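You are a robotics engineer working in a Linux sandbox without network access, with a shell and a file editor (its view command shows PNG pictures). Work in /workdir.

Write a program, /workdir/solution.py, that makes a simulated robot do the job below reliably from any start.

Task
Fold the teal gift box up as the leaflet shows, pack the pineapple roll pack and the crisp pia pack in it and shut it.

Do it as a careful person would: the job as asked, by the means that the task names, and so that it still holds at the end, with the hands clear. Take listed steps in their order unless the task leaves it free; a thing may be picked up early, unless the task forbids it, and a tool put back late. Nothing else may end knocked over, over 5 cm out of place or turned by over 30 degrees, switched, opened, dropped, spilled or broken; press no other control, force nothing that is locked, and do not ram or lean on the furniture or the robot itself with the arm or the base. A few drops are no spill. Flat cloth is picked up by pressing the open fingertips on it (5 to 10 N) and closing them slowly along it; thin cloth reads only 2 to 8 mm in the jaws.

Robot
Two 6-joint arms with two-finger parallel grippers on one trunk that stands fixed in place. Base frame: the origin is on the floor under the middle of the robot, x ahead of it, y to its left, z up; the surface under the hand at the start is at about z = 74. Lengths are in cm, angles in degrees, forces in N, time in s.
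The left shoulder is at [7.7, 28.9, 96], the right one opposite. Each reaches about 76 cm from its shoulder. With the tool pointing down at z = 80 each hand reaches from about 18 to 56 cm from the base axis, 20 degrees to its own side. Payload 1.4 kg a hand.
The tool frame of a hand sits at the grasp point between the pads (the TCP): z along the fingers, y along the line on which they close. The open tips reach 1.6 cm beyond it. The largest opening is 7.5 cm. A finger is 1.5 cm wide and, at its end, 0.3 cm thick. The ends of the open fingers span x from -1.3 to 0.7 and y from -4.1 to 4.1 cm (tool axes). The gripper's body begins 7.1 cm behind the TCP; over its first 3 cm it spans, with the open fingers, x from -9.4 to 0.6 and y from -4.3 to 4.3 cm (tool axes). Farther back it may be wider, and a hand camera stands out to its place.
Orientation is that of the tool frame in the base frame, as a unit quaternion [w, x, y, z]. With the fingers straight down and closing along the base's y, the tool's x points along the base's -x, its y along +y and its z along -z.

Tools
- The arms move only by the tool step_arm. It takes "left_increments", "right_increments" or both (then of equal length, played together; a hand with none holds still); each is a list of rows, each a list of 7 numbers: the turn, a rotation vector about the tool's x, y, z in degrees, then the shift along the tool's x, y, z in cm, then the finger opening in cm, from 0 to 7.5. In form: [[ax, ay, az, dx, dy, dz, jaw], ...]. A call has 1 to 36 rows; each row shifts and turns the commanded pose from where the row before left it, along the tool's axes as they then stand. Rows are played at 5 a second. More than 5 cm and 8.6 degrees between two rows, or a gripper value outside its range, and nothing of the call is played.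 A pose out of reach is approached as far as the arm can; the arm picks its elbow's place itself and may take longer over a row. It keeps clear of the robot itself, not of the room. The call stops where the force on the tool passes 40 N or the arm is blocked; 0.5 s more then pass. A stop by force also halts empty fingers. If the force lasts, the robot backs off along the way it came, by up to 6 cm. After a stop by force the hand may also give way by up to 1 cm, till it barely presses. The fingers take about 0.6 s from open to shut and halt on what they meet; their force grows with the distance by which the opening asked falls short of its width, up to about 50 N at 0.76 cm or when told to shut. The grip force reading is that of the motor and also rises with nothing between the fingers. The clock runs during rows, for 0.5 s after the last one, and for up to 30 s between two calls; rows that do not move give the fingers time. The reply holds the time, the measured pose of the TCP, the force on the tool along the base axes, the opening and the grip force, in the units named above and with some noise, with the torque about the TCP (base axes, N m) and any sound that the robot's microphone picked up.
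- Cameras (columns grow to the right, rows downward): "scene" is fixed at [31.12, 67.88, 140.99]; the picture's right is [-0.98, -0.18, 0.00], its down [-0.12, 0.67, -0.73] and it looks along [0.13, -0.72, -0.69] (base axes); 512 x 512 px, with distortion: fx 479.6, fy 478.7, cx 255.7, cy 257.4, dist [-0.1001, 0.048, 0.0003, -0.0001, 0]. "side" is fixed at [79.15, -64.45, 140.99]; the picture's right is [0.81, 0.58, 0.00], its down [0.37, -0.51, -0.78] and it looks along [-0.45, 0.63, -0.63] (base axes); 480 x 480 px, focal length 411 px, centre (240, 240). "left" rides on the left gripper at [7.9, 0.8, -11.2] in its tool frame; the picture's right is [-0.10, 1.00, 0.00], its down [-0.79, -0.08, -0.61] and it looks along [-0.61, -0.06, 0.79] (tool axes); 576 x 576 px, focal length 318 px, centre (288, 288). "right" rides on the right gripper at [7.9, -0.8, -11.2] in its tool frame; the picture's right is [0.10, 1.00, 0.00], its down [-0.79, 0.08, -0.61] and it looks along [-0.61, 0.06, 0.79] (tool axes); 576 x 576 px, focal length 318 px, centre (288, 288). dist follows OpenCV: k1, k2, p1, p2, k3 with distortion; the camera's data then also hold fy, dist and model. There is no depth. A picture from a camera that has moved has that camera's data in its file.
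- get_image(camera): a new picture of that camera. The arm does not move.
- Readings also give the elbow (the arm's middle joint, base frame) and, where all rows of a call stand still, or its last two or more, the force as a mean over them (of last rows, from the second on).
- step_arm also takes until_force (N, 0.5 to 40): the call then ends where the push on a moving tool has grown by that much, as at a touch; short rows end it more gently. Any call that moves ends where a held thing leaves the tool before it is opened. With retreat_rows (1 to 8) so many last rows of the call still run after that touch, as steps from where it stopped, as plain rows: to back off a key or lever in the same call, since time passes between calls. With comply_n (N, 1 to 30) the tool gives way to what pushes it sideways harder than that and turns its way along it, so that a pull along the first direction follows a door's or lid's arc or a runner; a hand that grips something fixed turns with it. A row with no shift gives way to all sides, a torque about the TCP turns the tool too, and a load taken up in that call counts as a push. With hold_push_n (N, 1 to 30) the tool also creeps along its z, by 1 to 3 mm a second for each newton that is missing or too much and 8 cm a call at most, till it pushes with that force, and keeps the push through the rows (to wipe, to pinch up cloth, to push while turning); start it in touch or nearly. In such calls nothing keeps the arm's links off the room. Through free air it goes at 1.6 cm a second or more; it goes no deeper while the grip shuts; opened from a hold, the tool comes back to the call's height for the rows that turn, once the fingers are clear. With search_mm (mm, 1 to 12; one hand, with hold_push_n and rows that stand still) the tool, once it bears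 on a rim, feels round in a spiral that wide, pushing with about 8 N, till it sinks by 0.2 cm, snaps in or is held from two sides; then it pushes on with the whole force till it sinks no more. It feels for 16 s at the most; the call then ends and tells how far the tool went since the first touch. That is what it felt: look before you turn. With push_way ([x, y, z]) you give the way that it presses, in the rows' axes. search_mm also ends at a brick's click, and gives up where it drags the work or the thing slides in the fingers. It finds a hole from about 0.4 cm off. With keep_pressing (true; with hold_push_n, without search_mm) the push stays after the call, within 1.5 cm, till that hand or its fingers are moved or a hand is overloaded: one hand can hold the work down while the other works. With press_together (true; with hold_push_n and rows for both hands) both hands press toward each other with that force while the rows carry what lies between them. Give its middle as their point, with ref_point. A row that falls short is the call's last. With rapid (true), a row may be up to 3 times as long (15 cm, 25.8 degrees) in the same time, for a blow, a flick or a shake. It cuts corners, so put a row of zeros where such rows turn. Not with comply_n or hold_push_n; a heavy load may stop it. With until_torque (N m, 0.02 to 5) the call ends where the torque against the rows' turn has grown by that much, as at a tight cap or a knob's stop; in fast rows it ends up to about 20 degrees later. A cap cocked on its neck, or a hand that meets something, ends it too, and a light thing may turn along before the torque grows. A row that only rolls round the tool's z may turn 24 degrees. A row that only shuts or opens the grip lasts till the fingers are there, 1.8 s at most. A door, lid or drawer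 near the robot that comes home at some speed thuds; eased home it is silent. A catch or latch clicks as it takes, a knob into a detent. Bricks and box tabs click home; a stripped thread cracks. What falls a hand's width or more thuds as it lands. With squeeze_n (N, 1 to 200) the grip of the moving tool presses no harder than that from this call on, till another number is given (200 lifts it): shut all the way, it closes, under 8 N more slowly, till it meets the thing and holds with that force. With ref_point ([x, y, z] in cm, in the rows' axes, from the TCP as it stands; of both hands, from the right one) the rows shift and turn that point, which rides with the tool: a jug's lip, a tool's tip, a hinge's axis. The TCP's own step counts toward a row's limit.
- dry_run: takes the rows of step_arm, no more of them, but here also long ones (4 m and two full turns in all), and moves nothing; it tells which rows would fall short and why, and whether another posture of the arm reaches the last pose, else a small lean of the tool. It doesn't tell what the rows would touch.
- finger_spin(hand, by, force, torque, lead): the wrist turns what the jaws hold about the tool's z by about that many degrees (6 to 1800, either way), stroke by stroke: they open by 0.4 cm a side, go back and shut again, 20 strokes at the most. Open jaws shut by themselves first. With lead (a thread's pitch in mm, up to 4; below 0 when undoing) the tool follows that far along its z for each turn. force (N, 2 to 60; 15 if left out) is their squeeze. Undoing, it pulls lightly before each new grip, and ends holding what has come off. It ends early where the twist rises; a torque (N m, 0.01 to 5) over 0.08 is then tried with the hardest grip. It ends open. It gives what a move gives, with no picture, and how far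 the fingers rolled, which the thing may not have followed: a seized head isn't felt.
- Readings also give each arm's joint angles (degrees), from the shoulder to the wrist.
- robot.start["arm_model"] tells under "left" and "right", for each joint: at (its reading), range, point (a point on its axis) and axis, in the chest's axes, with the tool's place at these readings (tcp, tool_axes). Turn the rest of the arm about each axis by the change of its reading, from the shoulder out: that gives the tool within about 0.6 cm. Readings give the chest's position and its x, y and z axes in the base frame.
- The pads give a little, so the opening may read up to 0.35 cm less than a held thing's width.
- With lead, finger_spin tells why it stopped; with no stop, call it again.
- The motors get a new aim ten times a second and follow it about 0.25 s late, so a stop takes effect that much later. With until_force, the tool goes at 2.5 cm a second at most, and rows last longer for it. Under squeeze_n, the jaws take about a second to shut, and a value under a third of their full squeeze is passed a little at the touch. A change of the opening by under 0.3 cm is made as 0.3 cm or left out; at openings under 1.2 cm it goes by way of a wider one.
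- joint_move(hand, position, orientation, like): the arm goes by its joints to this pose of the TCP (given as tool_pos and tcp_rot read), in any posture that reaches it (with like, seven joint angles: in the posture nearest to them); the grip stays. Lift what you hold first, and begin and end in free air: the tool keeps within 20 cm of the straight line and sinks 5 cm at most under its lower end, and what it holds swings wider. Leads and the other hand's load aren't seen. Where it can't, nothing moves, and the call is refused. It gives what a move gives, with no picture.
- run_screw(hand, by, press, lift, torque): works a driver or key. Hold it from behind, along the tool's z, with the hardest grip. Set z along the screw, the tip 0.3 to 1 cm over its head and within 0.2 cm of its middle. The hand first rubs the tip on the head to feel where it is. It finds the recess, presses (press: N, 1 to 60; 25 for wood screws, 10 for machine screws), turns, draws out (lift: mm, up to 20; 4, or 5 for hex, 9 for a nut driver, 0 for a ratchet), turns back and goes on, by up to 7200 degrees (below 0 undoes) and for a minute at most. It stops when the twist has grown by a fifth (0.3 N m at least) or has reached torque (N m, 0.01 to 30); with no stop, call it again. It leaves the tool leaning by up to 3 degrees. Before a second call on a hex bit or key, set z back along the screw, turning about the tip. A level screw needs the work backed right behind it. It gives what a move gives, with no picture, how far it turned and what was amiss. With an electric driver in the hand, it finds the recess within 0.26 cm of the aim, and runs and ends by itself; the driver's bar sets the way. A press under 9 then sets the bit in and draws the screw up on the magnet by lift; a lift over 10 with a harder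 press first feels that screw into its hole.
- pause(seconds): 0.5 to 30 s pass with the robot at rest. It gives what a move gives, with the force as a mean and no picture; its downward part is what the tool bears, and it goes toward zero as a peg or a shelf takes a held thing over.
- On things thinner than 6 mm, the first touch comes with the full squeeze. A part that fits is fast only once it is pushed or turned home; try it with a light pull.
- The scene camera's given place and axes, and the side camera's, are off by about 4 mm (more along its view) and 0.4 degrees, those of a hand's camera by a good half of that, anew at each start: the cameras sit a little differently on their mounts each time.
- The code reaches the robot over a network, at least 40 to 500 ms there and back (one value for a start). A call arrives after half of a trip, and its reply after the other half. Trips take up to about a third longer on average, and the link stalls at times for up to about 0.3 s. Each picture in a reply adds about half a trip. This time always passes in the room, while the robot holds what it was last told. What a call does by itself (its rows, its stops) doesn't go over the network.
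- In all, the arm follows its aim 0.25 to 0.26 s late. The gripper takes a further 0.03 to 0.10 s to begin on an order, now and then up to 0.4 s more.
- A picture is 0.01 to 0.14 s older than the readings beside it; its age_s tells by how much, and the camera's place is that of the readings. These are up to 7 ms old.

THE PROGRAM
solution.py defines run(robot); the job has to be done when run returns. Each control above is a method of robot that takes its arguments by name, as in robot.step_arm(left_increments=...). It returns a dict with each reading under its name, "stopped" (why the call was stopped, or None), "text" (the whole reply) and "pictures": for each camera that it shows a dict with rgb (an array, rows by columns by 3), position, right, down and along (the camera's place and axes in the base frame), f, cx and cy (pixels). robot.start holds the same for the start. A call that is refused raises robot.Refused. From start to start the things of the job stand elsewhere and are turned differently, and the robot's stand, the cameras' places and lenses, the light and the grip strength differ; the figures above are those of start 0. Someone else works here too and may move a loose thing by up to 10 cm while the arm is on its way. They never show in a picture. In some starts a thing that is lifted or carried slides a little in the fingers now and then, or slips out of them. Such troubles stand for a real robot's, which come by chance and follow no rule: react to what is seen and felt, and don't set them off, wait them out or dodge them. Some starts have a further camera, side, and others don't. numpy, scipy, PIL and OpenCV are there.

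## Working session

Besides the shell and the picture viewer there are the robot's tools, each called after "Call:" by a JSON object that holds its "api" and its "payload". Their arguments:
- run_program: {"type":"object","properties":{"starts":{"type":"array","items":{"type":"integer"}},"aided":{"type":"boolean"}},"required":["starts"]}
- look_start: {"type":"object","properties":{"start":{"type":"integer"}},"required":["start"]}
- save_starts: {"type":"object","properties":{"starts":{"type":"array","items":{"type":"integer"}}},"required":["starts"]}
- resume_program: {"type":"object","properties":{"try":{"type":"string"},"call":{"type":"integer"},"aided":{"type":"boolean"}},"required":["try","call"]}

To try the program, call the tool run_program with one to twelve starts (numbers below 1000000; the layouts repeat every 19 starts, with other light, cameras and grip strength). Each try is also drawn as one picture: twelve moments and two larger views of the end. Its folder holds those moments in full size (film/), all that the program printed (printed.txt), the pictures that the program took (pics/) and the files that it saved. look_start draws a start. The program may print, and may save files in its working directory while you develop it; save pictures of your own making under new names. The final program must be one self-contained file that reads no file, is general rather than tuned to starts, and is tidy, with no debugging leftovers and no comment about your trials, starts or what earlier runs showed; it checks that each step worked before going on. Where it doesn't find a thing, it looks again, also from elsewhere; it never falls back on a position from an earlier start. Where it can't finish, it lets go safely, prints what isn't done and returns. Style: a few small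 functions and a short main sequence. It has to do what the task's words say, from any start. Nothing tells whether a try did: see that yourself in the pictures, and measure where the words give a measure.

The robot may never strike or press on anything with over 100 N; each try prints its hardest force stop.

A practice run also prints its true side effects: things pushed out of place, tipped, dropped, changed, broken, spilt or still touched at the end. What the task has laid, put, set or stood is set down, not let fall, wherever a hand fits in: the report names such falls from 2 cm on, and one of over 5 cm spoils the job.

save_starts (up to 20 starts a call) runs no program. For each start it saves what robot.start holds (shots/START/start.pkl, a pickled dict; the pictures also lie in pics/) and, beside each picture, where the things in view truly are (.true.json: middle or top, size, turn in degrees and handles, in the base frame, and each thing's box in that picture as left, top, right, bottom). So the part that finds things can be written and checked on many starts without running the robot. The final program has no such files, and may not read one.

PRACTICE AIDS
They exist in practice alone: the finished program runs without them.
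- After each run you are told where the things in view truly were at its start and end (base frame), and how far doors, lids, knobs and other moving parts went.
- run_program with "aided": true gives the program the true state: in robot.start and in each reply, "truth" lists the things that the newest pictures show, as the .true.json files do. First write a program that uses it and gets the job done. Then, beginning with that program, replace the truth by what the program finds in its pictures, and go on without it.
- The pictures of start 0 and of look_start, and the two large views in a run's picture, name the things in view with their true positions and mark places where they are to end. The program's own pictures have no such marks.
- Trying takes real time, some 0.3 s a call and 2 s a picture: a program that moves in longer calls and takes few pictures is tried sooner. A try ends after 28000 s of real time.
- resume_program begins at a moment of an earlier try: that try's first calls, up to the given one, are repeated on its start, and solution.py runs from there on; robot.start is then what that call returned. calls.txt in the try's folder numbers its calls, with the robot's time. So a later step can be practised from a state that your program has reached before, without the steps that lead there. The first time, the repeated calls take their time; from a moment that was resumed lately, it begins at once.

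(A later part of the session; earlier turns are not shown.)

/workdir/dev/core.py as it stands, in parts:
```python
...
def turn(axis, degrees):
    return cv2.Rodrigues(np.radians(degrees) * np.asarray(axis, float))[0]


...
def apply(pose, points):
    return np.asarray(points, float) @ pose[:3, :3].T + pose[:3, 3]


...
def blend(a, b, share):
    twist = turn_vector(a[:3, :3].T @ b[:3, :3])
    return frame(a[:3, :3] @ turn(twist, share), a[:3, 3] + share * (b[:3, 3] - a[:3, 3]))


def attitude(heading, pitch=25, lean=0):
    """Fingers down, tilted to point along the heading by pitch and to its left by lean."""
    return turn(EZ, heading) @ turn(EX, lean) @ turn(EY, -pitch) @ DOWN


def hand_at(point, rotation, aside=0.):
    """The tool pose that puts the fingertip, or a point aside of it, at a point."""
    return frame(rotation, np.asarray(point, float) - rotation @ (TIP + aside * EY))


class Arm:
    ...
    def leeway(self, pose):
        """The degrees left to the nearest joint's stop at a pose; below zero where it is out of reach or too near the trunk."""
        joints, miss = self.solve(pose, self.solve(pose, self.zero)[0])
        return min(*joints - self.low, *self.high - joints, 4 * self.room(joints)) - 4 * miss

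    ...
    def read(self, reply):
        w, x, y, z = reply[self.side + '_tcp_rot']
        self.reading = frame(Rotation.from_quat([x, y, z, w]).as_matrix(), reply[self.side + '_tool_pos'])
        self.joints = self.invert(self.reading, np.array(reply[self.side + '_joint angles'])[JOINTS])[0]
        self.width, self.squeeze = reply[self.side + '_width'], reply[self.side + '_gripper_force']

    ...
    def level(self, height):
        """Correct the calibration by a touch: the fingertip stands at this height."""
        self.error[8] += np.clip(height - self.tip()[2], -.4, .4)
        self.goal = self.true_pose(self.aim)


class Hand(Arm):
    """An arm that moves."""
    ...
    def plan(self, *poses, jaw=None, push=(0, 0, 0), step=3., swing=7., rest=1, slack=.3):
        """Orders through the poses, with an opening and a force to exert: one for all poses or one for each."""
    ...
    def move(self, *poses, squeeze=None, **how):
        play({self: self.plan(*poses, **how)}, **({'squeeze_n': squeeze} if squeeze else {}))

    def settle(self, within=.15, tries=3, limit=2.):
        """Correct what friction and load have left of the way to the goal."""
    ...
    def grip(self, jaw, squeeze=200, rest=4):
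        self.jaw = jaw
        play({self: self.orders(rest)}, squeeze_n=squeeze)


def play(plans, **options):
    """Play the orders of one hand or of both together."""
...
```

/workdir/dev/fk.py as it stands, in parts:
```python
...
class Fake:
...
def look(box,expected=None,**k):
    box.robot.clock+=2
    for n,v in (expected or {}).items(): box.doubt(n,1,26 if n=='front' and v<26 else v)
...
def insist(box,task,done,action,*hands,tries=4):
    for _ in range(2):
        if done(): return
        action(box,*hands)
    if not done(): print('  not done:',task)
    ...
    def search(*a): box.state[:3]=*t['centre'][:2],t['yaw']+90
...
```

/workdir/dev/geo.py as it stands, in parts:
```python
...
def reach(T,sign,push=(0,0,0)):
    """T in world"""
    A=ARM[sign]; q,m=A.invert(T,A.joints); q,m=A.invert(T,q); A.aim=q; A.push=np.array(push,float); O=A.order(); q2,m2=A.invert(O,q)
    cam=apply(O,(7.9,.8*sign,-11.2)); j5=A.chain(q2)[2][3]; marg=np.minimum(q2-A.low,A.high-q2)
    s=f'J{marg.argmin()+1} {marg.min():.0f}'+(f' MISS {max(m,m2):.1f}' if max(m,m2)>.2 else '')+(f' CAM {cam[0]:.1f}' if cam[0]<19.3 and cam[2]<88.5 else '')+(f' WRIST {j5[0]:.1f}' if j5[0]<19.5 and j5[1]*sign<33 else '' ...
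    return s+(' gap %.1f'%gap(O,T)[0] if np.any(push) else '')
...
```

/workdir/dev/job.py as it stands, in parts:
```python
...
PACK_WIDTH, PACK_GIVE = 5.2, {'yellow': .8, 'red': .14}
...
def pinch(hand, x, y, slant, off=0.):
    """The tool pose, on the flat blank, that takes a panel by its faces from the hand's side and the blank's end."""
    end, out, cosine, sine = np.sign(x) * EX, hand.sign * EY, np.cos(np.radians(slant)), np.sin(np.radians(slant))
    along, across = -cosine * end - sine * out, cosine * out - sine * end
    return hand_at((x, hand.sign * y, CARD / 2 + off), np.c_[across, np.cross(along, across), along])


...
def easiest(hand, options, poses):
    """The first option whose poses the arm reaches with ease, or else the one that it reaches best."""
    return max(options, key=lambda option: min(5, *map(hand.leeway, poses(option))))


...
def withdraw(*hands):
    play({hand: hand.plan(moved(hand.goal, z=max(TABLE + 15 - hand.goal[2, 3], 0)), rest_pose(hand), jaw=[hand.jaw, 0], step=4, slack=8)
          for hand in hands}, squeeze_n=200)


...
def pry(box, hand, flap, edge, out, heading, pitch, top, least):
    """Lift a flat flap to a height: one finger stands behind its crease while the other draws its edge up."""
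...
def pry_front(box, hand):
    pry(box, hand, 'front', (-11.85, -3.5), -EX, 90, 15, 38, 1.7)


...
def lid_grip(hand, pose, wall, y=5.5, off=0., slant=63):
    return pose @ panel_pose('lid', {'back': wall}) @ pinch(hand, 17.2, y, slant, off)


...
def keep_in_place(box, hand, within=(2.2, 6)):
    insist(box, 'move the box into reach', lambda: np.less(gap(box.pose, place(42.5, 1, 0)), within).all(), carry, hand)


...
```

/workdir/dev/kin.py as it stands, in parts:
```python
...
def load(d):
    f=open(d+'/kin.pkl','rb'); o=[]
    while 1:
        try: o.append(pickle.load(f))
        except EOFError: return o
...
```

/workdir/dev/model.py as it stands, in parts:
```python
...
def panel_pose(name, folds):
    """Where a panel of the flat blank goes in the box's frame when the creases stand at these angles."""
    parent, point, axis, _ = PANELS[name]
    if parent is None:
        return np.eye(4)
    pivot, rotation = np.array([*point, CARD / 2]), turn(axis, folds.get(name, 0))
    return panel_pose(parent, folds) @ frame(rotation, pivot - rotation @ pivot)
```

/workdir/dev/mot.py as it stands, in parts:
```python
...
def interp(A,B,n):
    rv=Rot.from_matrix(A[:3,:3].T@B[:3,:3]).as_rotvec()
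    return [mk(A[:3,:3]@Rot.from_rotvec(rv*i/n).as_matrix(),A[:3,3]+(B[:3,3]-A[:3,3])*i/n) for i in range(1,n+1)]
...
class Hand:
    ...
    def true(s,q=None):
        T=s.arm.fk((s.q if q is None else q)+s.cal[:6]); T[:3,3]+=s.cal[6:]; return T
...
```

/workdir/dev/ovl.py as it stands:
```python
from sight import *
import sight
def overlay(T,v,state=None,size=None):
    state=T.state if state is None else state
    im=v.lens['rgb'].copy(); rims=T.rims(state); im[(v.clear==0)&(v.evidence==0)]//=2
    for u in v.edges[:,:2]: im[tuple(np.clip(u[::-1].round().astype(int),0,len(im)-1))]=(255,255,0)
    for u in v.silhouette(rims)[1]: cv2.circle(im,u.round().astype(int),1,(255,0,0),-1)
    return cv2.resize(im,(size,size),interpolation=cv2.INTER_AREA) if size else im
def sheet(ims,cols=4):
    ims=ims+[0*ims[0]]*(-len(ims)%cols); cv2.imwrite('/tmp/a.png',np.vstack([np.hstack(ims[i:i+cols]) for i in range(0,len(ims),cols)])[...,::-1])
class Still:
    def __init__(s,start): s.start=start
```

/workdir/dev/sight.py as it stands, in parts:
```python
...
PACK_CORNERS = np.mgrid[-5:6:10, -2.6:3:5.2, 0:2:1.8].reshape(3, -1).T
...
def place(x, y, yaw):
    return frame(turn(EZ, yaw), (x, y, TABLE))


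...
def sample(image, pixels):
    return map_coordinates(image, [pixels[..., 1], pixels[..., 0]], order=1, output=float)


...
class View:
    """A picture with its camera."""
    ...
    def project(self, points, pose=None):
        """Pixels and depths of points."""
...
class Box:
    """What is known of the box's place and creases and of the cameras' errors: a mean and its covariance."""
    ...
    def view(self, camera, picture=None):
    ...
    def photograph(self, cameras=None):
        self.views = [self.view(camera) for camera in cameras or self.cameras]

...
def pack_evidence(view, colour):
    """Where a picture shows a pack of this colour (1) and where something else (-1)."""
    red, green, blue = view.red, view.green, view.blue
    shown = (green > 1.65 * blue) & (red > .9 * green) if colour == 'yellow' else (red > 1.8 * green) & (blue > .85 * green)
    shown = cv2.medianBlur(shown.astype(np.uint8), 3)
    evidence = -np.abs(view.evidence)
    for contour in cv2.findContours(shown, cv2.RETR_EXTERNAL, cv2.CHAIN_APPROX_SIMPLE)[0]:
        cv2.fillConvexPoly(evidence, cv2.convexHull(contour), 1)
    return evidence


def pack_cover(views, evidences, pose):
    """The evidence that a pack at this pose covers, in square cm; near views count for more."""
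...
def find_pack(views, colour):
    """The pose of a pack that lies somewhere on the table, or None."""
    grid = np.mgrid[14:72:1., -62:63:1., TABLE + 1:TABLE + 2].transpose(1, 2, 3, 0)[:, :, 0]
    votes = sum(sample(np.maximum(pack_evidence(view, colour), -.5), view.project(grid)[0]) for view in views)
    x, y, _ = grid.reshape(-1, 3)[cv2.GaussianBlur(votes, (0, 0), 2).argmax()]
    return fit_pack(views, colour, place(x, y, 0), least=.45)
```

```bash
cd /workdir; cat dev/geo.py; cat > /tmp/t.py <<'E'
import pickle
from job import *
from geo import clear_all
s=pickle.load(open('/workdir/shots/0/start.pkl','rb')); H=Arm(s,'left')
for gx in 17.2,15:
 for wall in 40,50:
  for slant in 55,63,70,78,85:
    print(gx,wall,slant,[round(H.leeway(place(x,0,0)@panel_pose('lid',{'back':wall})@pinch(H,gx,y,slant))) for y in (5.5,14) for x in (27.5,30,32,34,35.5,37)])
E
dev/py /tmp/t.py
```

```text
"""offline checks: hand cloud, clearances, drawings, fake robot"""
import sys,pickle; sys.path.insert(0,'/workdir/dev')
from model import *
np.set_printoptions(precision=1,suppress=True,linewidth=200)
def boxpts(lo,hi,d=.6):
    g=np.stack(np.meshgrid(*[np.linspace(a,b,max(2,int((b-a)/d)+1)) for a,b in zip(lo,hi)]),-1).reshape(-1,3); return g[((g==lo)|(g==hi)).any(1)]
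def cloud(jaw,sign=1):
    C={}; F=[]
    for z in np.arange(1.6,-7.2,-.3):
        lo=np.interp(z,[-5.3,-3.3,-2,-.3,1.6],[-9.4,-6,-4,-2,-.3]); t=np.interp(z,[-7,1.6],[1.9,.3])
        for x in np.linspace(lo,.55,int((.55-lo)/.4)+2):
            for y in (0,t): F+=[(x,jaw/2+y,z),(x,-jaw/2-y,z)]
    F=np.array(F); C['tip']=F[F[:,2]>0]; C['finger']=F[F[:,2]<=0]
    C['body']=boxpts((-10,-4.3,-10.2),(.6,4.3,-7.1))
    C['motor']=np.array([(-4.7+3.3*np.cos(a),3.3*np.sin(a),z) for a in np.arange(0,6.28,.25) for z in np.arange(-24,-10,.7)])
    c=np.array([7.9,.8*sign,-11.2]); C['cam']=np.r_[c+np.array([.8,0,-1])+boxpts((-1.3,)*3,(1.3,)*3),np.linspace((-1.5,0,-15),c+(.8,0,-1),20)]
    return C
def dist_panel(name,folds,P):
    Q=apply(np.linalg.inv(panel_pose(name,folds)),P); poly=np.array(PANELS[name][3],np.float32)
    a=poly[None]; b=np.roll(poly,-1,0)[None]; q=Q[:,None,:2]; t=np.clip(((q-a)*(b-a)).sum(2)/((b-a)**2).sum(2),0,1); d=np.linalg.norm(a+t[...,None]*(b-a)-q,axis=2).min(1)
    cr=((a[...,1]>q[...,1])!=(b[...,1]>q[...,1]))&(q[...,0]<(b-a)[...,0]*(q-a)[...,1]/((b-a)[...,1]+1e-9)+a[...,0]); d[cr.sum(1)%2==1]=0
    return np.hypot(d,Q[:,2]-.15)-.15
def clear(T,jaw,sign,folds,lim=1.):
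    """T: hand in box frame"""
    out=[]
    for part,P in cloud(jaw,sign).items():
        P=apply(T,P)
        if P[:,2].min()<lim and part not in('tip','finger'): out.append(f'{part}/table {P[:,2].min():.1f}')
        for n in PANELS:
            if part in('tip','finger') and np.allclose(panel_pose(n,folds),np.eye(4)): continue
            d=dist_panel(n,folds,P).min()
            if d<lim: out.append(f'{part}/{n} {d:.1f}')
    return ', '.join(out)
def between(Ta,ja,Tb,jb):
    from scipy.spatial import cKDTree
    return cKDTree(apply(Ta,np.vstack(list(cloud(ja,1).values())))).query(apply(Tb,np.vstack(list(cloud(jb,-1).values()))))[0].min()
ST=pickle.load(open('/workdir/shots/0/start.pkl','rb'))
ARM={s:Arm(ST,k) for s,k in((1,'left'),(-1,'right'))}
def reach(T,sign,push=(0,0,0)):
    """T in world"""
    A=ARM[sign]; q,m=A.invert(T,A.joints); q,m=A.invert(T,q); A.aim=q; A.push=np.array(push,float); O=A.order(); q2,m2=A.invert(O,q)
    cam=apply(O,(7.9,.8*sign,-11.2)); j5=A.chain(q2)[2][3]; marg=np.minimum(q2-A.low,A.high-q2)
    s=f'J{marg.argmin()+1} {marg.min():.0f}'+(f' MISS {max(m,m2):.1f}' if max(m,m2)>.2 else '')+(f' CAM {cam[0]:.1f}' if cam[0]<19.3 and cam[2]<88.5 else '')+(f' WRIST {j5[0]:.1f}' if j5[0]<19.5 and j5[1]*sign<33 else '')
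    return s+(' gap %.1f'%gap(O,T)[0] if np.any(push) else '')
def draw(scenes,S=300,k=7.5):
    rows=[]
    for folds,hands in scenes:
        ims=[]
        for u,v,o in((EX,EZ,(0,10)),(-EY,EZ,(0,10)),(EX,EY,(0,0))):
            im=np.full((S,S,3),255,np.uint8); px=lambda P:np.c_[S/2+k*(P@u-o[0]),S/2-k*(P@v-o[1])].astype(np.int32)
            for T,jaw,sign in hands:
                for x,y in px(apply(T,np.vstack(list(cloud(jaw,sign).values())))): cv2.circle(im,(int(x),int(y)),1,(255,170,120) if sign>0 else (130,130,255),-1)
            for n,(_,_,_,poly) in PANELS.items(): cv2.polylines(im,[px(apply(panel_pose(n,folds),np.c_[poly,[.15]*len(poly)]))],True,(0,110,0),1,cv2.LINE_AA)
            ims.append(im)
        rows.append(np.vstack(ims))
    cv2.imwrite('/tmp/a.png',np.hstack(rows))
def tube(a,b,r,d=.9):
    a,b=np.array(a,float),np.array(b,float); n=np.linalg.norm(b-a); z=(b-a)/n; x=np.cross(z,EX if abs(z[0])<.9 else EY); x/=np.linalg.norm(x); y=np.cross(z,x)
    A=np.arange(0,6.28,d/r); ring=np.outer(np.cos(A),x)+np.outer(np.sin(A),y)
    return np.vstack([a+t*z+r*ring for t in np.linspace(0,n,int(n/d)+2)]+[e+k*r*ring for e in (a,b) for k in (.3,.65)])
def links(A,q):
    T,ax,pv=A.chain(q); c=pv[5]+ax[5]*((pv[4]-pv[5])@ax[5]); o=pv[4]-c; o/=np.linalg.norm(o)
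    return {'housing':tube(c+3*o,c+9.7*o,3.6),'wrist':tube(pv[3]-4*ax[3],pv[3]+4*ax[3],3.7),'forearm':tube(pv[3],pv[2]+5*EZ,3.7,1.5)}
def clear_all(box,T,jaw,sign,folds,lim=1.,skip=('tip',)):
    """T in world"""
    A=ARM[sign]; q=A.invert(T,A.invert(T,A.joints)[0])[0]; inv=np.linalg.inv(box); out=[]
    C={k:apply(inv@T,P) for k,P in cloud(jaw,sign).items()}; C.update({k:apply(inv,P) for k,P in links(A,q).items()})
    for part,P in C.items():
        if part in skip: continue
        if P[:,2].min()<lim and part not in('tip','finger'): out.append(f'{part}/table {P[:,2].min():.1f}')
        for n in PANELS:
            if part in('tip','finger') and np.allclose(panel_pose(n,folds),np.eye(4)): continue
            d=dist_panel(n,folds,P).min()
            if d<lim: out.append(f'{part}/{n} {d:.1f}')
    return ', '.join(out+[reach(T,sign)])
TRAY={'back':89,'lid':1,'front':88,'left wing':14,'right wing':3,**{f'{s} {p}':a for s in('left','right') for p,a in(('front ear',90),('back ear',90),('outer',90),('top',82),('inner',97))}}
17.2 40 55 [-18, -38, -63, -80, -82, -96, -58, -58, -69, -82, -93, -101]
17.2 40 63 [5, -11, -29, -57, -71, -80, -35, -51, -58, -70, -81, -91]
17.2 40 70 [8, 8, 2, -17, -43, -56, -25, -50, -49, -59, -69, -80]
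17.2 40 78 [3, 3, 3, 3, 3, 3, -19, -33, -49, -46, -53, -62]
17.2 40 85 [2, 1, 1, 1, 0, 0, -23, -32, -42, -42, -35, -37]
17.2 50 55 [14, 5, -7, -28, -32, -69, -6, -21, -47, -47, -57, -66]
17.2 50 63 [16, 16, 11, 2, -14, -47, 0, -12, -26, -41, -46, -57]
17.2 50 70 [10, 10, 10, 10, 10, 2, 1, -7, -18, -36, -39, -46]
17.2 50 78 [5, 5, 4, 4, 4, 4, 1, -6, -14, -26, -39, -36]
17.2 50 85 [3, 3, 2, 2, 2, 1, -8, -15, -21, -29, -36, -38]
15 40 55 [0, -28, -46, -65, -78, -79, -30, -52, -57, -69, -80, -90]
15 40 63 [13, 4, -12, -31, -56, -69, -19, -41, -49, -58, -68, -79]
15 40 70 [8, 8, 8, 2, -15, -37, -13, -27, -50, -48, -56, -67]
15 40 78 [3, 3, 3, 3, 3, 3, -10, -21, -33, -44, -43, -51]
15 40 85 [2, 2, 1, 1, 1, 0, -16, -24, -32, -41, -40, -33]
15 50 55 [20, 13, 5, -10, -26, -54, 3, -7, -20, -41, -44, -56]
15 50 63 [16, 16, 16, 11, 3, -13, 5, -1, -11, -27, -38, -44]
15 50 70 [10, 10, 10, 10, 10, 10, 7, 1, -7, -18, -32, -36]
15 50 78 [5, 5, 5, 4, 4, 4, 6, 1, -6, -14, -23, -37]
15 50 85 [3, 3, 2, 2, 2, 2, -3, -9, -14, -21, -27, -34]
```

```bash
cd /workdir; ls runs/093_start7/pics | sed -n '100,230p' | grep png | tr '\n' ' '; cat runs/093_start7/pics/074_right.json; ls runs/093_start7/*.pkl | xargs -n1 basename | tr '\n' ' '
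```

```text
080_side.png 082_scene.png 083_right.png 084_left.png 085_side.png 088_right.png 102_scene.png 103_right.png 104_left.png 105_side.png 107_scene.png 108_right.png 109_left.png 110_side.png 112_scene.png 113_right.png 114_left.png 115_side.png 117_scene.png 118_right.png 119_left.png 120_side.png 126_scene.png 127_right.png 128_left.png 129_side.png 130_scene.png 131_right.png 132_left.png 133_side.png 135_scene.png 136_right.png 137_left.png 138_side.png 140_scene.png 141_right.png 142_left.png 143_side.png 145_scene.png 146_right.png 147_left.png 148_side.png {"position": [36.99, -43.71, 85.03], "right": [-0.945, 0.3262, -0.0255], "down": [0.0987, 0.3586, 0.9282], "along": [0.3119, 0.8747, -0.371], "f": 317.5, "cx": 288.0, "cy": 288.0, "age_s": 0.098}at_park_packs.pkl at_survey.pkl kin.pkl pre11.pkl pre113.pkl pre14.pkl pre17.pkl pre20.pkl pre23.pkl pre26.pkl pre6.pkl 
```

```bash
cd /workdir; cat > dev/replay.py <<'E'
"""offline: a robot that serves a run's pictures from a given picture number on"""
import pickle,json,glob,sys
from job import *
from ovl import overlay,sheet
np.set_printoptions(precision=2,suppress=True,linewidth=220)
class Pics:
    def __init__(s,d,n): s.d,s.n=d,n
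    def get_image(s,camera):
        f=next(f for f in sorted(glob.glob(f'{s.d}/pics/*_{camera}.png'),key=lambda f:int(f.split('/')[-1].split('_')[0])) if int(f.split('/')[-1].split('_')[0])>=s.n)
        s.n=int(f.split('/')[-1].split('_')[0])+1; p=json.load(open(f[:-3]+'json')); p['rgb']=cv2.imread(f)[...,::-1].copy(); return {'pictures':{camera:p}}
def load(d,name,n):
    d='/workdir/runs/'+d; o=pickle.load(open(f'{d}/{name}.pkl','rb')); box=pickle.loads(o[1] if name.startswith('at_') else o[0]); box.robot=Pics(d,n); return box,o[1:]
E
cat > /tmp/t.py <<'E'
from replay import *
ims=[]
for n in 102,107:
    box,_=load('093_start7','at_park_packs',n); box.photograph(); P=place(41.4,-30.1,67)
    for v in box.views:
        e=pack_evidence(v,'red'); c=pack_cover([v],[e],P); print(n,v.camera,c.sum().round(1),abs(c).sum().round(1))
        im=v.lens['rgb'].copy(); im[e>0]=(255,255,255); im[e==0]//=3; cv2.polylines(im,[cv2.convexHull(v.project(apply(P,PACK_CORNERS))[0].astype(np.int32))],True,(0,255,0)); ims.append(cv2.resize(im,(360,360)))
        u=v.project(apply(P,[(4,0,1.8),(0,0,1.8),(-5,0,.9)]))[0]; print('   ',np.array([sample(c,u) for c in(v.red,v.green,v.blue)]).T.round().tolist())
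sheet(ims)
E
dev/py /tmp/t.py
```

```text
102 scene -1.4 8.5
    [[50.0, 51.0, 50.0], [57.0, 59.0, 62.0], [71.0, 66.0, 64.0]]
102 right 53.4 72.3
    [[132.0, 53.0, 71.0], [131.0, 51.0, 70.0], [0.0, 0.0, 0.0]]
102 left 0.0 0.0
    [[0.0, 0.0, 0.0], [0.0, 0.0, 0.0], [0.0, 0.0, 0.0]]
102 side -4.9 7.8
    [[151.0, 99.0, 110.0], [148.0, 90.0, 101.0], [156.0, 84.0, 98.0]]
107 scene 2.9 10.7
    [[90.0, 48.0, 57.0], [126.0, 50.0, 65.0], [98.0, 81.0, 74.0]]
107 right 31.5 52.3
    [[135.0, 52.0, 72.0], [131.0, 50.0, 70.0], [110.0, 70.0, 71.0]]
107 left 0.0 0.0
    [[0.0, 0.0, 0.0], [0.0, 0.0, 0.0], [0.0, 0.0, 0.0]]
107 side -5.0 7.8
    [[154.0, 100.0, 112.0], [150.0, 91.0, 102.0], [157.0, 84.0, 98.0]]
```

View /tmp/a.png

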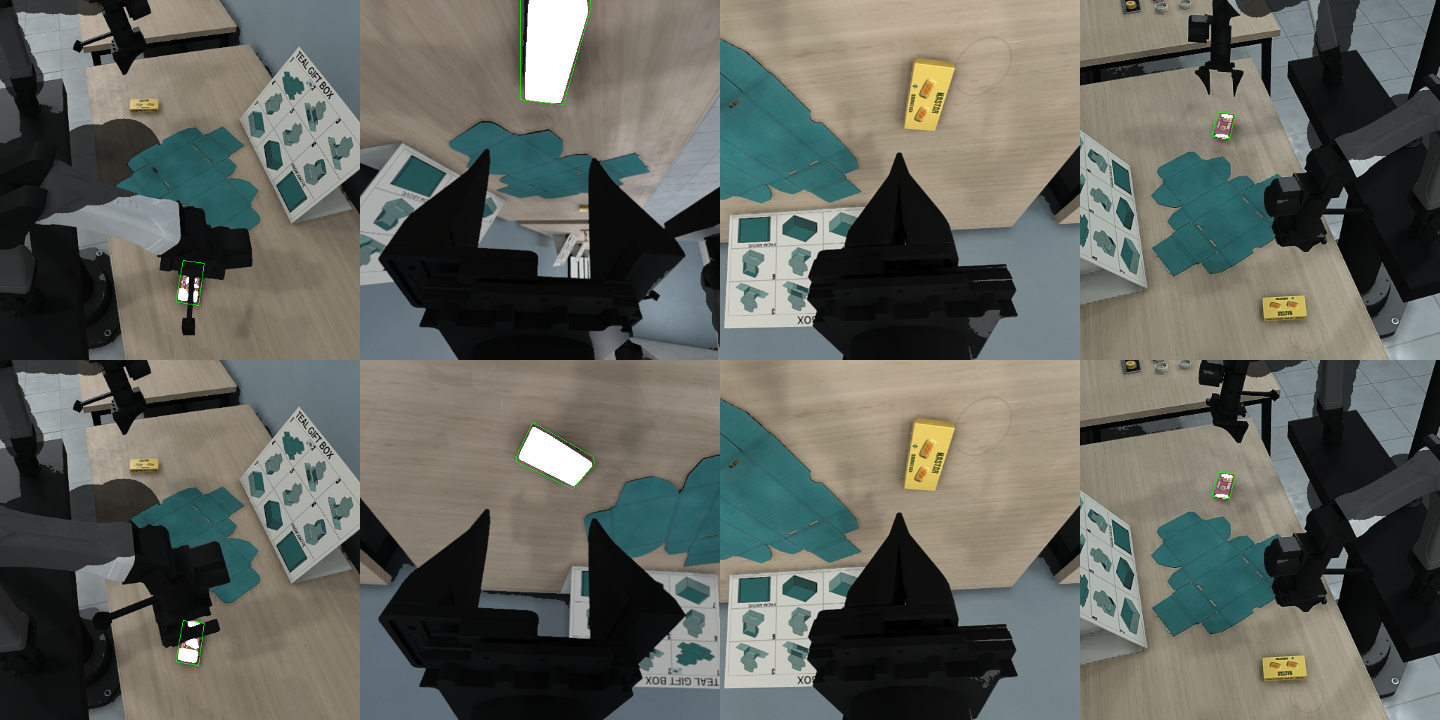

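```bash
cd /workdir; cat > /tmp/t.py <<'E'
from replay import *
S={'red':[],'yellow':[],'table':[]}
for n in range(19):
    st=pickle.load(open(f'/workdir/shots/{n}/start.pkl','rb')); T={t['name']:t for f in glob.glob(f'/workdir/shots/{n}/pics/*.true.json') for t in json.load(open(f))['things']}
    for cam,p in st['pictures'].items():
        if cam in('left','right'): continue
        v=View(cam,p); F=np.dstack([v.red*v.blue/v.green**2,v.red/v.green,v.green/v.blue,v.green])
        for c,m in PACKS.items():
            P=place(*T[m]['centre'][:2],T[m]['yaw']); mask=cv2.fillConvexPoly(np.zeros(v.red.shape,np.uint8),cv2.convexHull(v.project(apply(P,PACK_CORNERS))[0].astype(np.int32)),1)
            inner=cv2.erode(mask,np.ones((7,7)))>0; ring=(cv2.dilate(mask,np.ones((41,41)))>0)&(cv2.dilate(mask,np.ones((19,19)))==0)&(v.red>60)
            inner&=v.red>80
            if inner.sum()>40: S[c].append((n,cam,np.percentile(F[inner],35,axis=0)))
            if ring.sum()>40: S['table'].append((n,cam,np.percentile(F[ring],99,axis=0)))
print('red RB/G2',sorted(round(float(s[2][0]),2) for s in S['red']))
print('red R/G',sorted(round(float(s[2][1]),2) for s in S['red']))
print('yel G/B',sorted(round(float(s[2][2]),2) for s in S['yellow']))
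print('yel RB/G2',sorted(round(float(s[2][0]),2) for s in S['yellow']))
print('yel R/G',sorted(round(float(s[2][1]),2) for s in S['yellow']))
for i in range(3): print('table',i,sorted(round(float(s[2][i]),2) for s in S['table'])[::-4])
E
dev/py /tmp/t.py
```

```text
red RB/G2 [0.98, 0.99, 1.13, 1.14, 1.2, 1.26, 1.28, 1.28, 1.32, 1.33, 1.33, 1.35, 1.36, 1.37, 1.38, 1.38, 1.44, 1.45, 1.47, 1.48, 1.49, 1.49, 1.51, 1.51, 1.52, 1.6, 1.6, 1.61, 1.64, 1.67, 1.71, 1.71, 1.72, 1.82, 1.83, 1.89]
red R/G [1.05, 1.2, 1.23, 1.32, 1.33, 1.34, 1.36, 1.37, 1.37, 1.38, 1.39, 1.43, 1.43, 1.45, 1.47, 1.48, 1.48, 1.5, 1.5, 1.5, 1.52, 1.52, 1.55, 1.57, 1.57, 1.6, 1.6, 1.61, 1.64, 1.68, 1.7, 1.71, 1.71, 1.72, 1.73, 1.76]
yel G/B [1.06, 1.24, 1.38, 1.43, 1.46, 1.46, 1.46, 1.5, 1.51, 1.62, 1.62, 1.68, 1.71, 1.73, 1.74, 1.74, 1.79, 1.8, 1.82, 1.83, 1.87, 1.88, 1.89, 1.9, 1.9, 1.91, 1.91, 1.93, 1.93, 1.95, 1.97, 2.03, 2.04, 2.04, 2.04, 2.08]
yel RB/G2 [0.55, 0.55, 0.55, 0.56, 0.57, 0.57, 0.57, 0.57, 0.57, 0.59, 0.59, 0.59, 0.59, 0.59, 0.6, 0.6, 0.6, 0.61, 0.61, 0.61, 0.61, 0.62, 0.62, 0.64, 0.64, 0.64, 0.64, 0.65, 0.7, 0.71, 0.71, 0.72, 0.77, 0.81, 0.84, 0.97]
yel R/G [1.03, 1.03, 1.07, 1.08, 1.08, 1.09, 1.09, 1.09, 1.09, 1.09, 1.1, 1.1, 1.1, 1.1, 1.11, 1.11, 1.11, 1.12, 1.13, 1.13, 1.14, 1.14, 1.14, 1.15, 1.15, 1.15, 1.15, 1.16, 1.16, 1.16, 1.17, 1.17, 1.17, 1.17, 1.2, 1.22]
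table 0 [1.05, 1.02, 1.01, 1.01, 1.0, 1.0, 1.0, 0.99, 0.99, 0.99, 0.98, 0.98, 0.97, 0.97, 0.96, 0.96, 0.95, 0.95, 0.92]
table 1 [1.21, 1.19, 1.17, 1.17, 1.16, 1.14, 1.14, 1.13, 1.13, 1.12, 1.12, 1.11, 1.11, 1.1, 1.09, 1.08, 1.07, 1.06, 1.06]
table 2 [1.28, 1.27, 1.25, 1.24, 1.22, 1.21, 1.21, 1.2, 1.2, 1.19, 1.19, 1.18, 1.17, 1.16, 1.15, 1.15, 1.13, 1.12, 1.12]
```

```bash
cd /workdir; python3 - <<'E'
import re
p='/workdir/dev/sight.py'; s=open(p).read()
s=s.replace("""    red, green, blue = view.red, view.green, view.blue
    shown = (green > 1.65 * blue) & (red > .9 * green) if colour == 'yellow' else (red > 1.8 * green) & (blue > .85 * green)
""","""    warm, purple = view.red / view.green, view.red * view.blue / view.green ** 2
    shown = (purple < .75) & (warm > .92) if colour == 'yellow' else (purple > 1.3) & (warm > 1.3)
""")
s=s.replace("np.maximum(pack_evidence(view, colour), -.5)","np.maximum(pack_evidence(view, colour), -.3)")
open(p,'w').write(s)
E
cat > /tmp/t.py <<'E'
from replay import *
from multiprocessing import Pool
def one(a):
    d,n,T=a; box,_=load(d,'at_park_packs',n); box.photograph(); o=[]
    for c in PACKS:
        p=find_pack(box.views,c)
        if p is None: o.append('None'); continue
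        cov=pack_cover(box.views,[pack_evidence(v,c) for v in box.views],p); o.append(f'{p[:2,3].round(1)} {np.degrees(np.arctan2(p[1,0],p[0,0])):.0f} q{cov.sum()/abs(cov).sum():.2f}/{cov.sum():.0f}')
    return d,n,*o
J=[]
for d in '093_start7','093_start14','093_start15':
    N=sorted(int(f.split('/')[-1][:3]) for f in glob.glob(f'/workdir/runs/{d}/pics/*scene.png')); J+=[(d,n,0) for n in N if 30<n<(150 if '7' in d else 97)][::2]
for r in Pool(2).map(one,J): print(*r)
E
dev/py /tmp/t.py
```

```text
093_start7 33 [41.9 35.1] -14 q0.66/26 [ 41.6 -30. ] 67 q0.92/72
093_start7 42 [41.9 35.5] -12 q0.87/65 [ 41.5 -30.4] 67 q0.93/72
093_start7 69 [41.9 35.5] -12 q0.77/63 [ 41.5 -30. ] 71 q0.79/72
093_start7 82 [42.  35.5] -12 q0.87/66 [ 41.6 -30.1] 69 q0.77/54
093_start7 107 [42.  35.5] -12 q0.87/66 [ 41.6 -30.2] 66 q0.76/54
093_start7 117 [41.7 35.5] -12 q0.85/49 [ 41.1 -30.3] 64 q0.72/39
093_start7 130 [41.7 35.5] -12 q0.74/53 [ 41.5 -29.7] 65 q0.77/49
093_start7 140 [42.  35.1] -11 q0.86/42 None
093_start14 34 [61.  30.4] -22 q0.92/41 [ 42.8 -22.7] 22 q0.91/80
093_start14 42 [60.9 30.4] -22 q0.92/41 [ 42.9 -22.7] 22 q0.91/80
093_start14 66 [60.9 30.7] -24 q0.83/21 [ 37.4 -40. ] 0 q0.91/79
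093_start14 90 [37.2 39.4] 0 q0.90/16 [ 37.4 -40.1] 0 q0.87/88
093_start15 33 [26.4 33.7] 0 q0.62/25 [ 36.9 -29.6] 17 q0.85/42
093_start15 41 [26.4 33.7] 0 q0.49/20 [ 36.9 -29.6] 17 q0.86/43
093_start15 66 [26.4 33.7] 0 q0.51/20 [ 38.5 -40.2] 4 q0.81/25
093_start15 75 [26.3 33.8] 1 q0.89/26 [ 38.3 -40.5] 0 q0.94/77
```

```bash
cd /workdir; cat > /tmp/t.py <<'E'
from replay import *
import sight
ims=[]
box,_=load('093_start7','at_park_packs',140); box.photograph()
f=sight.fit_pack
def g(v,c,p,**k):
    r=f(v,c,p,**k)
    if r is None: print('cand',p[:2,3],end=' ')
    return r
sight.fit_pack=g; find_pack(box.views,'red'); print()
for v in box.views:
    e=pack_evidence(v,'red'); im=v.lens['rgb'].copy(); im[e>0]=(255,0,255); im[pack_evidence(v,'yellow')>0]=(0,255,0); im[e==0]//=3; ims.append(cv2.resize(im,(300,300)))
for n in range(19):
    st=pickle.load(open(f'/workdir/shots/{n}/start.pkl','rb')); T={t['name']:t for f in glob.glob(f'/workdir/shots/{n}/pics/*.true.json') for t in json.load(open(f))['things']}
    R=type('R',(),{'start':st}); box=Box(R,[Hand(R,h) for h in('left','right')]); V=[box.view(c,p) for c,p in st['pictures'].items()]; print(n,len(V),end=' ')
    for c,m in PACKS.items():
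        p=find_pack(V,c); print(None if p is None else (p[:2,3]-T[m]['centre'][:2]).round(1),end=' ')
    print(end='| ')
    if n in(2,9):
      for v in (V+V)[:4]:
        e=pack_evidence(v,'red'); im=v.lens['rgb'].copy(); im[e>0]=(255,0,255); im[pack_evidence(v,'yellow')>0]=(0,255,0); ims.append(cv2.resize(im,(300,300)))
sheet(ims)
E
dev/py /tmp/t.py
```

```text
cand [ 42. -29.] 
0 4 [-0.   2.9] [2.1 0.8] | 1 4 [0.5 0.2] [-1.   0.4] | 2 4 [-0.7 -1.6] [-0.9 -0.9] | 3 4 [0.3 0.1] [0.5 0.4] | 4 4 [-0.7 -1.2] [ 0.2 -1.2] | 5 4 [-0.2 -0. ] [-1.3  0.9] | 6 4 cand [49. 17.] None cand [ 58. -34.] None | 7 4 [ 0.9 -0.1] [-0.4 -0.5] | 8 4 [ 1.2 -1.9] cand [ 49. -33.] None | 9 4 [0.7 0.5] [ 0.5 -1.7] | 10 4 cand [24. 43.] None [2.2 1.7] | 11 4 [-1.  -0.2] [-0.2  1.5] | 12 4 cand [55. 28.] None [-0.8  1.7] | 13 4 [ 2.2 -1. ] [-3.1 -0.7] | 14 4 cand [60. 32.] None [-0.5  1.3] | 15 4 [0.5 1.7] [-2.5 -0.5] | 16 4 [ 0.7 -0.4] [0.6 0.8] | 17 4 [ 1.1 -1.3] cand [ 54. -19.] None | 18 4 [ 0.3 -1.2] [-0.6  0.2] | 
```

View /tmp/a.png

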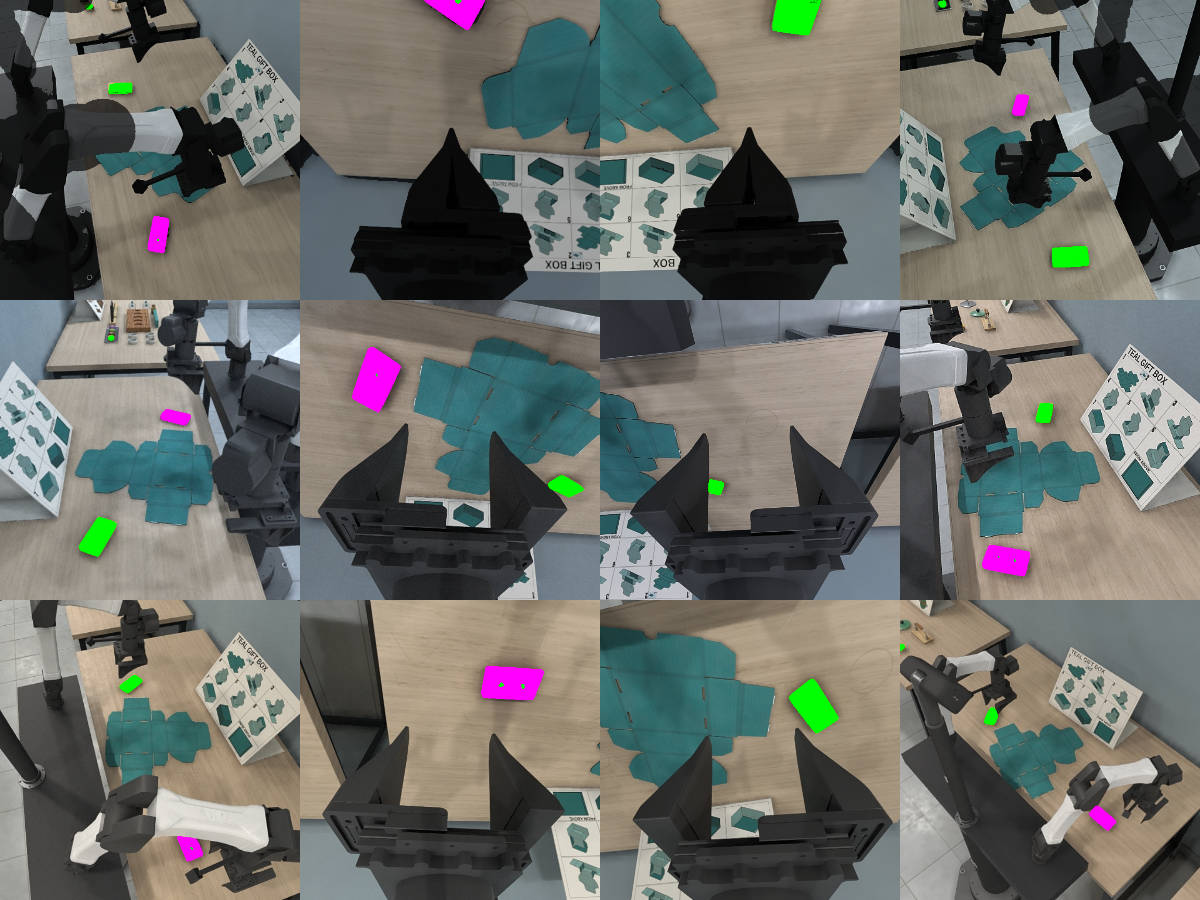

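```bash
cd /workdir; cat > dev/ed.py <<'E'
import re
class F:
    def __init__(s,n): s.p=f'/workdir/dev/{n}.py'; s.s=open(s.p).read()
    def __enter__(s): return s
    def __exit__(s,e,*a):
        if not e: open(s.p,'w').write(s.s)
    def sub(s,a,b,n=1):
        assert s.s.count(a)>=1 and (n==0 or s.s.count(a)==n),(s.s.count(a),a); s.s=s.s.replace(a,b)
    def fn(s,name,new):
        m=re.search(rf'^def {name}\(.*?(?=^\S)',s.s+'\n#',re.S|re.M); assert m,name
        s.s=s.s[:m.start()]+(new.strip('\n')+'\n\n\n' if new.strip() else '')+s.s[m.end():]
E
cat > /tmp/e.py <<'E'
from ed import F
with F('sight') as f: f.sub("freedom=(0, 1, 5)","freedom=(5, 0, 1)")
with F('job') as f:
    f.sub("PACK_WIDTH, PACK_GIVE = 5.2, {'yellow': .8, 'red': .14}","PACK_GRIP = {'yellow': 4.6, 'red': 5.1}")
    f.sub("PACK_GIVE[colour]","PACK_GRIP[colour]")
    f.fn('grip_gently','''
def grip_gently(hand, width):
    """Close to a set width. The fingers go by whole millimetres, and would go on if they then stood wider than asked."""
    for aim in width, width - .1:
        hand.grip(5.8, rest=2)
        hand.grip(hand.width - round(hand.width - aim, 1) + .038, rest=2)
        if hand.squeeze > .9:
            return True
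    return False
''')
    f.fn('shift_blank','''
def shift_blank(box, *hands):
    """Draw the flat blank square before the robot, with the fingertips as pegs in the notches behind the back ears."""
    def peg(hand, pose, y, z):
        point = apply(pose, (12.3 + .4 * (y - 9), hand.sign * y, z))
        ahead, aside, _ = point - hand.pivots[0]
        return hand_at(point, attitude(np.degrees(np.arctan2(aside, ahead)), np.interp(np.hypot(ahead, aside), (38, 60), (22, 46))))

    def skim(hand, pose, y):
        """A fingertip that is pushed ahead would dig in, so it goes a little higher."""
        way = (peg(hand, pose, y, 0) - hand.goal)[:2, 3]
        ahead = way @ hand.goal[:2, 2] / np.linalg.norm(way) / np.linalg.norm(hand.goal[:2, 2])
        return hand.plan(peg(hand, pose, y, lift[hand] + .35 * max(ahead, 0)), step=.7, slack=1)

    play({hand: hand.plan(peg(hand, box.pose, 11, 8), jaw=0, slack=3, rest=3) for hand in hands})
    box.look()
    start, lift = box.pose, dict.fromkeys(hands, -.2)
    goal = place(np.clip(min(apply(start, [(12.2, 8.7, 0), (12.2, -8.7, 0)])[:, 0]) - 12.7, 28.5, 35), 0, 0)
    play({hand: hand.plan(peg(hand, start, 11, 6), peg(hand, start, 11, 1.2), slack=1)
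          + hand.plan(peg(hand, start, 11, -.5), step=.4, slack=1, rest=3) for hand in hands})
    for hand in hands:
        hand.level(TABLE)
    length = max(gap(peg(hand, start, 8.7, 0), peg(hand, goal, 8.7, 0))[0] for hand in hands)
    for stop in [(start, 9.9)] + [(blend(start, goal, share), 8.7) for share in np.linspace(0, 1 + .5 / length, int(length / 1.5) + 2)]:
        play({hand: skim(hand, *stop) for hand in hands})
        for hand in hands:
            lift[hand] = max(lift[hand] + .8 * (TABLE + .12 - hand.tip()[2]) + .2 * max(hand.lag() - 1.2, 0), -.6)
    play({hand: hand.plan(peg(hand, goal, 9.5, .8), peg(hand, goal, 10.5, 8), rest=3, slack=1) for hand in hands})
    withdraw(*hands)
    box.look(dict(x=goal[0, 3], y=0, yaw=0))
''')
    f.fn('set_up','''
def set_up(box, left, right):
    """Bring the blank within reach. If its front may then overhang the table, that is lifted first."""
    box.look(creep=0)
    if box['x'] > 37:
        pry_front(box, right)
    insist(box, 'slide the blank into place', lambda: 27.5 < box['x'] < 36.3 and abs(box['y']) < 2.5 and abs(box['yaw']) < 7,
           shift_blank, left, right, tries=6)
''')
    f.fn('push_on','')
    f.fn('lid_grip',''); f.fn('carry',''); f.fn('keep_in_place','')
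    f.sub("def lift_flaps(",'''def lid_grip(hand, pose, wall, y=5.5, off=0., slant=63):
    return pose @ panel_pose('lid', {'back': wall}) @ pinch(hand, 17.2, y, slant, off)


def carry(box, hand, x, within=(1.3, 5)):
    """Slide the box by its lid until it stands square at this distance before the robot."""
    def at(pose, wall, *where):
        return hand_at(apply(lid_grip(hand, pose, wall, *where), TIP), lid_grip(hand, pose, max(wall, 66), slant=55)[:3, :3])

    def slide(box, hand):
        wall = box['back']
        hand.move(at(box.pose, wall, 14, 1), jaw=6.5, squeeze=200, slack=3)
        hand.move(at(box.pose, wall, 5.5, 1), at(box.pose, max(wall, 66)), step=1.5, slack=3)
        hand.settle(.3, 1)
        hand.grip(0, 40)
        hand.move(at(goal, min(wall + 25, 88)), step=1, slack=1)
        hand.settle(.2, 2)
        hand.grip(6)
        hand.move(at(goal, wall + 3), step=.7, slack=3)
        hand.move(at(goal, wall + 3, 14), slack=3)
        withdraw(hand)
        box.look({'x': x, 'y': 0, 'yaw': 0, 'back': wall, 'left wing': 14})

    goal = place(x, 0, 0)
    insist(box, 'move the box into reach', lambda: np.less(gap(box.pose, goal), within).all(), slide, hand)


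def lift_flaps(''')
    f.sub("    insist(box, 'push the blank on', lambda: box['x'] > 34.5, push_on, right)\n","    carry(box, left, 35.7)\n")
    f.sub("keep_in_place(box, left, (1.3, 5))","carry(box, left, 42.7)")
    f.sub("keep_in_place(box, left)","carry(box, left, 42.5, (2.2, 6))",2)
E
dev/py /tmp/e.py && dev/py dev/fk.py
```

```text
  STOP lever:219 the right hand cannot reach [35. -8. 77.]
0 t=89 dq4 [0, -6] {}
  STOP slide:285 the left hand cannot reach [50. 15. 83.]
1 t=200 dq4 [-4, -2] {}
3 t=761 dq4 [-2, -1] {}
  STOP slide:284 the left hand cannot reach [50.  6. 83.]
2 t=178 dq4 [-6, -1] {}
4 t=775 dq4 [2, 1] {}
6 t=756 dq4 [0, -3] {}
  STOP lever:213 the right hand cannot reach [42. 13. 83.]
7 t=79 dq4 [-3, 0] {}
  STOP slide:285 the left hand cannot reach [50. 15. 83.]
8 t=175 dq4 [-1, 3] {}
5 t=786 dq4 [1, -3] {}
9 t=780 dq4 [2, 0] {}
12 t=780 dq4 [2, -6] {}
10 t=772 dq4 [1, -1] {}
13 t=757 dq4 [0, -1] {}
11 t=772 dq4 [-2, 2] {}
14 t=757 dq4 [-6, 1] {}
  STOP slide:285 the left hand cannot reach [50. 15. 83.]
15 t=176 dq4 [-2, 1] {}
  STOP slide:285 the left hand cannot reach [50. 15. 83.]
18 t=185 dq4 [-4, 2] {}
16 t=764 dq4 [3, -1] {}
  STOP slide:284 the left hand cannot reach [50.  6. 83.]
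17 t=178 dq4 [-4, -6] {}
```

```bash
cd /workdir; cat > /tmp/t.py <<'E'
import pickle,glob,json
from job import *
s=pickle.load(open('/workdir/shots/0/start.pkl','rb')); H=Arm(s,'left'); R=Arm(s,'right')
for att in 62,68,74:
  for slant in 55,62,68,74:
    at=lambda x,yaw,w,y:hand_at(apply(lid_grip(H,place(x,0,yaw),w,y),TIP),lid_grip(H,place(x,0,yaw),max(w,att),slant=slant)[:3,:3])
    print(att,slant,[[round(H.leeway(at(x,yaw,w,y))) for x,yaw in ((28,0),(34,-6),(36,0))] for w,y in ((42,14),(42,5.5),(att,5.5))],[round(H.leeway(at(x,yaw,w,y))) for x,yaw in((38,-10),(43,0)) for w,y in((79,14),(79,5.5),(88,5.5))])
for n in 0,1,3,6,7,13,14:
    T={t['name']:t for f in glob.glob(f'/workdir/shots/{n}/pics/*.true.json') for t in json.load(open(f))['things']}['teal gift box']; P=place(*T['centre'][:2],T['yaw']+90); print(n,T['centre'][:2],T['yaw']+90,end=' ')
    for A in R,H:
        heading=-90*A.sign; side=np.sign(turn(EZ,heading)@EY@-EX); foot=np.array([-11.85+6.8,3.5*A.sign,.3])
        print(A.side,[[round(A.leeway(P@hand_at(foot+z*EZ,attitude(heading,p,side*l),-side*3.4))) for p in(15,25,35)] for z,l in((7,-1.5),(0,-1.5),(0,38))],end=' ')
    print()
E
dev/py /tmp/t.py
```

```text
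62 55 [[13, -51, -26], [25, -14, -10], [25, 2, 12]] [2, 21, 31, 15, 30, 33]
62 62 [[15, -38, -25], [19, -5, 14], [20, 10, 19]] [0, 22, 23, 17, 23, 26]
62 68 [[16, -35, -14], [14, 9, 14], [15, 14, 14]] [-7, 17, 17, 17, 18, 20]
62 74 [[11, -36, -10], [10, 9, 9], [10, 9, 9]] [-20, 11, 11, 11, 12, 14]
68 55 [[22, -24, 0], [27, 6, 16], [27, 17, 26]] [2, 21, 31, 15, 30, 33]
68 62 [[22, -22, 3], [21, 15, 21], [21, 21, 21]] [0, 22, 23, 17, 23, 26]
68 68 [[16, -21, 5], [16, 15, 15], [16, 15, 16]] [-7, 17, 17, 17, 18, 20]
68 74 [[11, -26, 5], [11, 10, 10], [12, 10, 11]] [-20, 11, 11, 11, 12, 14]
74 55 [[29, 3, 13], [29, 21, 29], [29, 28, 29]] [2, 21, 31, 15, 30, 33]
74 62 [[22, 3, 15], [23, 22, 22], [23, 22, 22]] [0, 22, 23, 17, 23, 26]
74 68 [[17, 1, 16], [17, 16, 17], [18, 16, 17]] [-7, 17, 17, 17, 18, 20]
74 74 [[11, -5, 11], [12, 10, 11], [13, 11, 12]] [-20, 11, 11, 11, 12, 14]
0 [40.6, -2.6] 13.0 right [[48, 49, 45], [48, 49, 45], [-8, 1, 6]] left [[40, 34, 29], [38, 35, 29], [18, 34, 35]] 
1 [39.1, 0.4] -28.0 right [[34, 25, 17], [22, 19, 17], [41, 40, 33]] left [[37, 32, 27], [37, 32, 27], [-31, -24, -20]] 
3 [37.6, -14.7] 12.0 right [[36, 30, 21], [32, 30, 21], [10, 10, 10]] left [[30, 25, 20], [27, 25, 20], [-22, 36, 37]] 
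6 [41.7, -7.7] 7.0 right [[50, 48, 44], [49, 44, 41], [1, 6, 9]] left [[44, 41, 37], [46, 41, 37], [-10, 20, 35]] 
7 [48.2, 6.4] -68.0 right [[-77, 22, 41], [-68, 29, 41], [46, 54, 48]] left [[-27, -31, -52], [-27, -32, -38], [-63, -86, -105]] 
13 [39.0, 6.1] 6.0 right [[38, 37, 36], [38, 37, 36], [-13, 9, 22]] left [[35, 31, 26], [35, 31, 26], [17, 26, 35]] 
14 [43.9, 5.6] -18.0 right [[43, 46, 39], [48, 46, 39], [10, 33, 36]] left [[39, 34, 29], [39, 34, 29], [-40, -29, -22]] 
```

```bash
cd /workdir; cat > /tmp/e.py <<'E'
from ed import F
with F('job') as f:
    f.sub("max(wall, 66), slant=55","max(wall, 70), slant=58"); f.sub("max(wall, 66)","max(wall, 70)")
    f.sub("at(box.pose, wall, 14, 1), jaw=6.5, squeeze=200, slack=3","at(box.pose, wall, 13.5, 1), jaw=6.5, squeeze=200, slack=7")
    f.sub("at(box.pose, max(wall, 70)), step=1.5, slack=3","at(box.pose, max(wall, 70)), step=1.5, slack=7")
    f.sub("min(wall + 25, 88)","np.clip(wall + 25, 70, 88)")
    f.sub("at(goal, wall + 3, 14), slack=3","at(goal, wall + 3, 13.5), slack=7")
    f.sub("""    pitch = easiest(hand, pitch + np.arange(0, 16, 5), lambda pitch: [box.pose @ hand_at(foot, attitude(heading, pitch, side * top), -side * 3.4)])
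""","""    pitch = easiest(hand, pitch + np.arange(0, 16, 5),
                    lambda pitch: [box.pose @ hand_at(foot, attitude(heading, pitch, side * lift), -side * 3.4) for lift in (0, top)])
""")
    f.sub("swing=3, squeeze=8, slack=1","swing=3, squeeze=8, slack=3")
    f.fn('pry_front','''
def pry_front(box):
    hand = box.hands['left' if box['yaw'] > 4 else 'right']
    pry(box, hand, 'front', (-11.85, 3.5 * hand.sign), -EX, -90 * hand.sign, 15, 38, 1.7)
''')
    f.sub("pry_front(box, right)","pry_front(box)",2)
E
dev/py /tmp/e.py && dev/py dev/fk.py | grep -v '{}$'
```

```text
  STOP withdraw:51 the left hand cannot reach [50. 14. 89.]
  STOP withdraw:51 the left hand cannot reach [50. 14. 89.]
  STOP lever:214 the right hand cannot reach [42. 13. 83.]
  STOP twist_wall:323 the right hand cannot reach [ 33. -16.  77.]
```

```bash
cd /workdir; cat > /tmp/e.py <<'E'
from ed import F
with F('job') as f:
    f.sub("jaw=[hand.jaw, 0], step=4, slack=8","jaw=[hand.jaw, 0], step=4, slack=20")
    f.sub("hand_at(foot, attitude(heading, pitch, side * lift), -side * 3.4) for lift in (0, top)]","hand_at(foot, attitude(heading, pitch, side * lift), -side * 3.4) for lift in (-6, top)]")
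E
dev/py /tmp/e.py && dev/py dev/fk.py | grep -A1 STOP; sed -n 318,325p dev/job.py
```

```text
  STOP twist_wall:323 the right hand cannot reach [ 33. -16.  77.]
17 t=338 dq4 [-4, -6] {}

    pose, first = box.pose, max(box[wall], 41)
    hand.move(moved(at(75, 6), z=4), moved(near(3.5), z=2), jaw=2.6, squeeze=200, slack=3, rest=3)
    box.look()
    pose = box.pose
    hand.move(near(3.5), step=1, slack=1)
    hand.settle(.2, 2)
    hand.move(near(0), step=1, slack=1)
```

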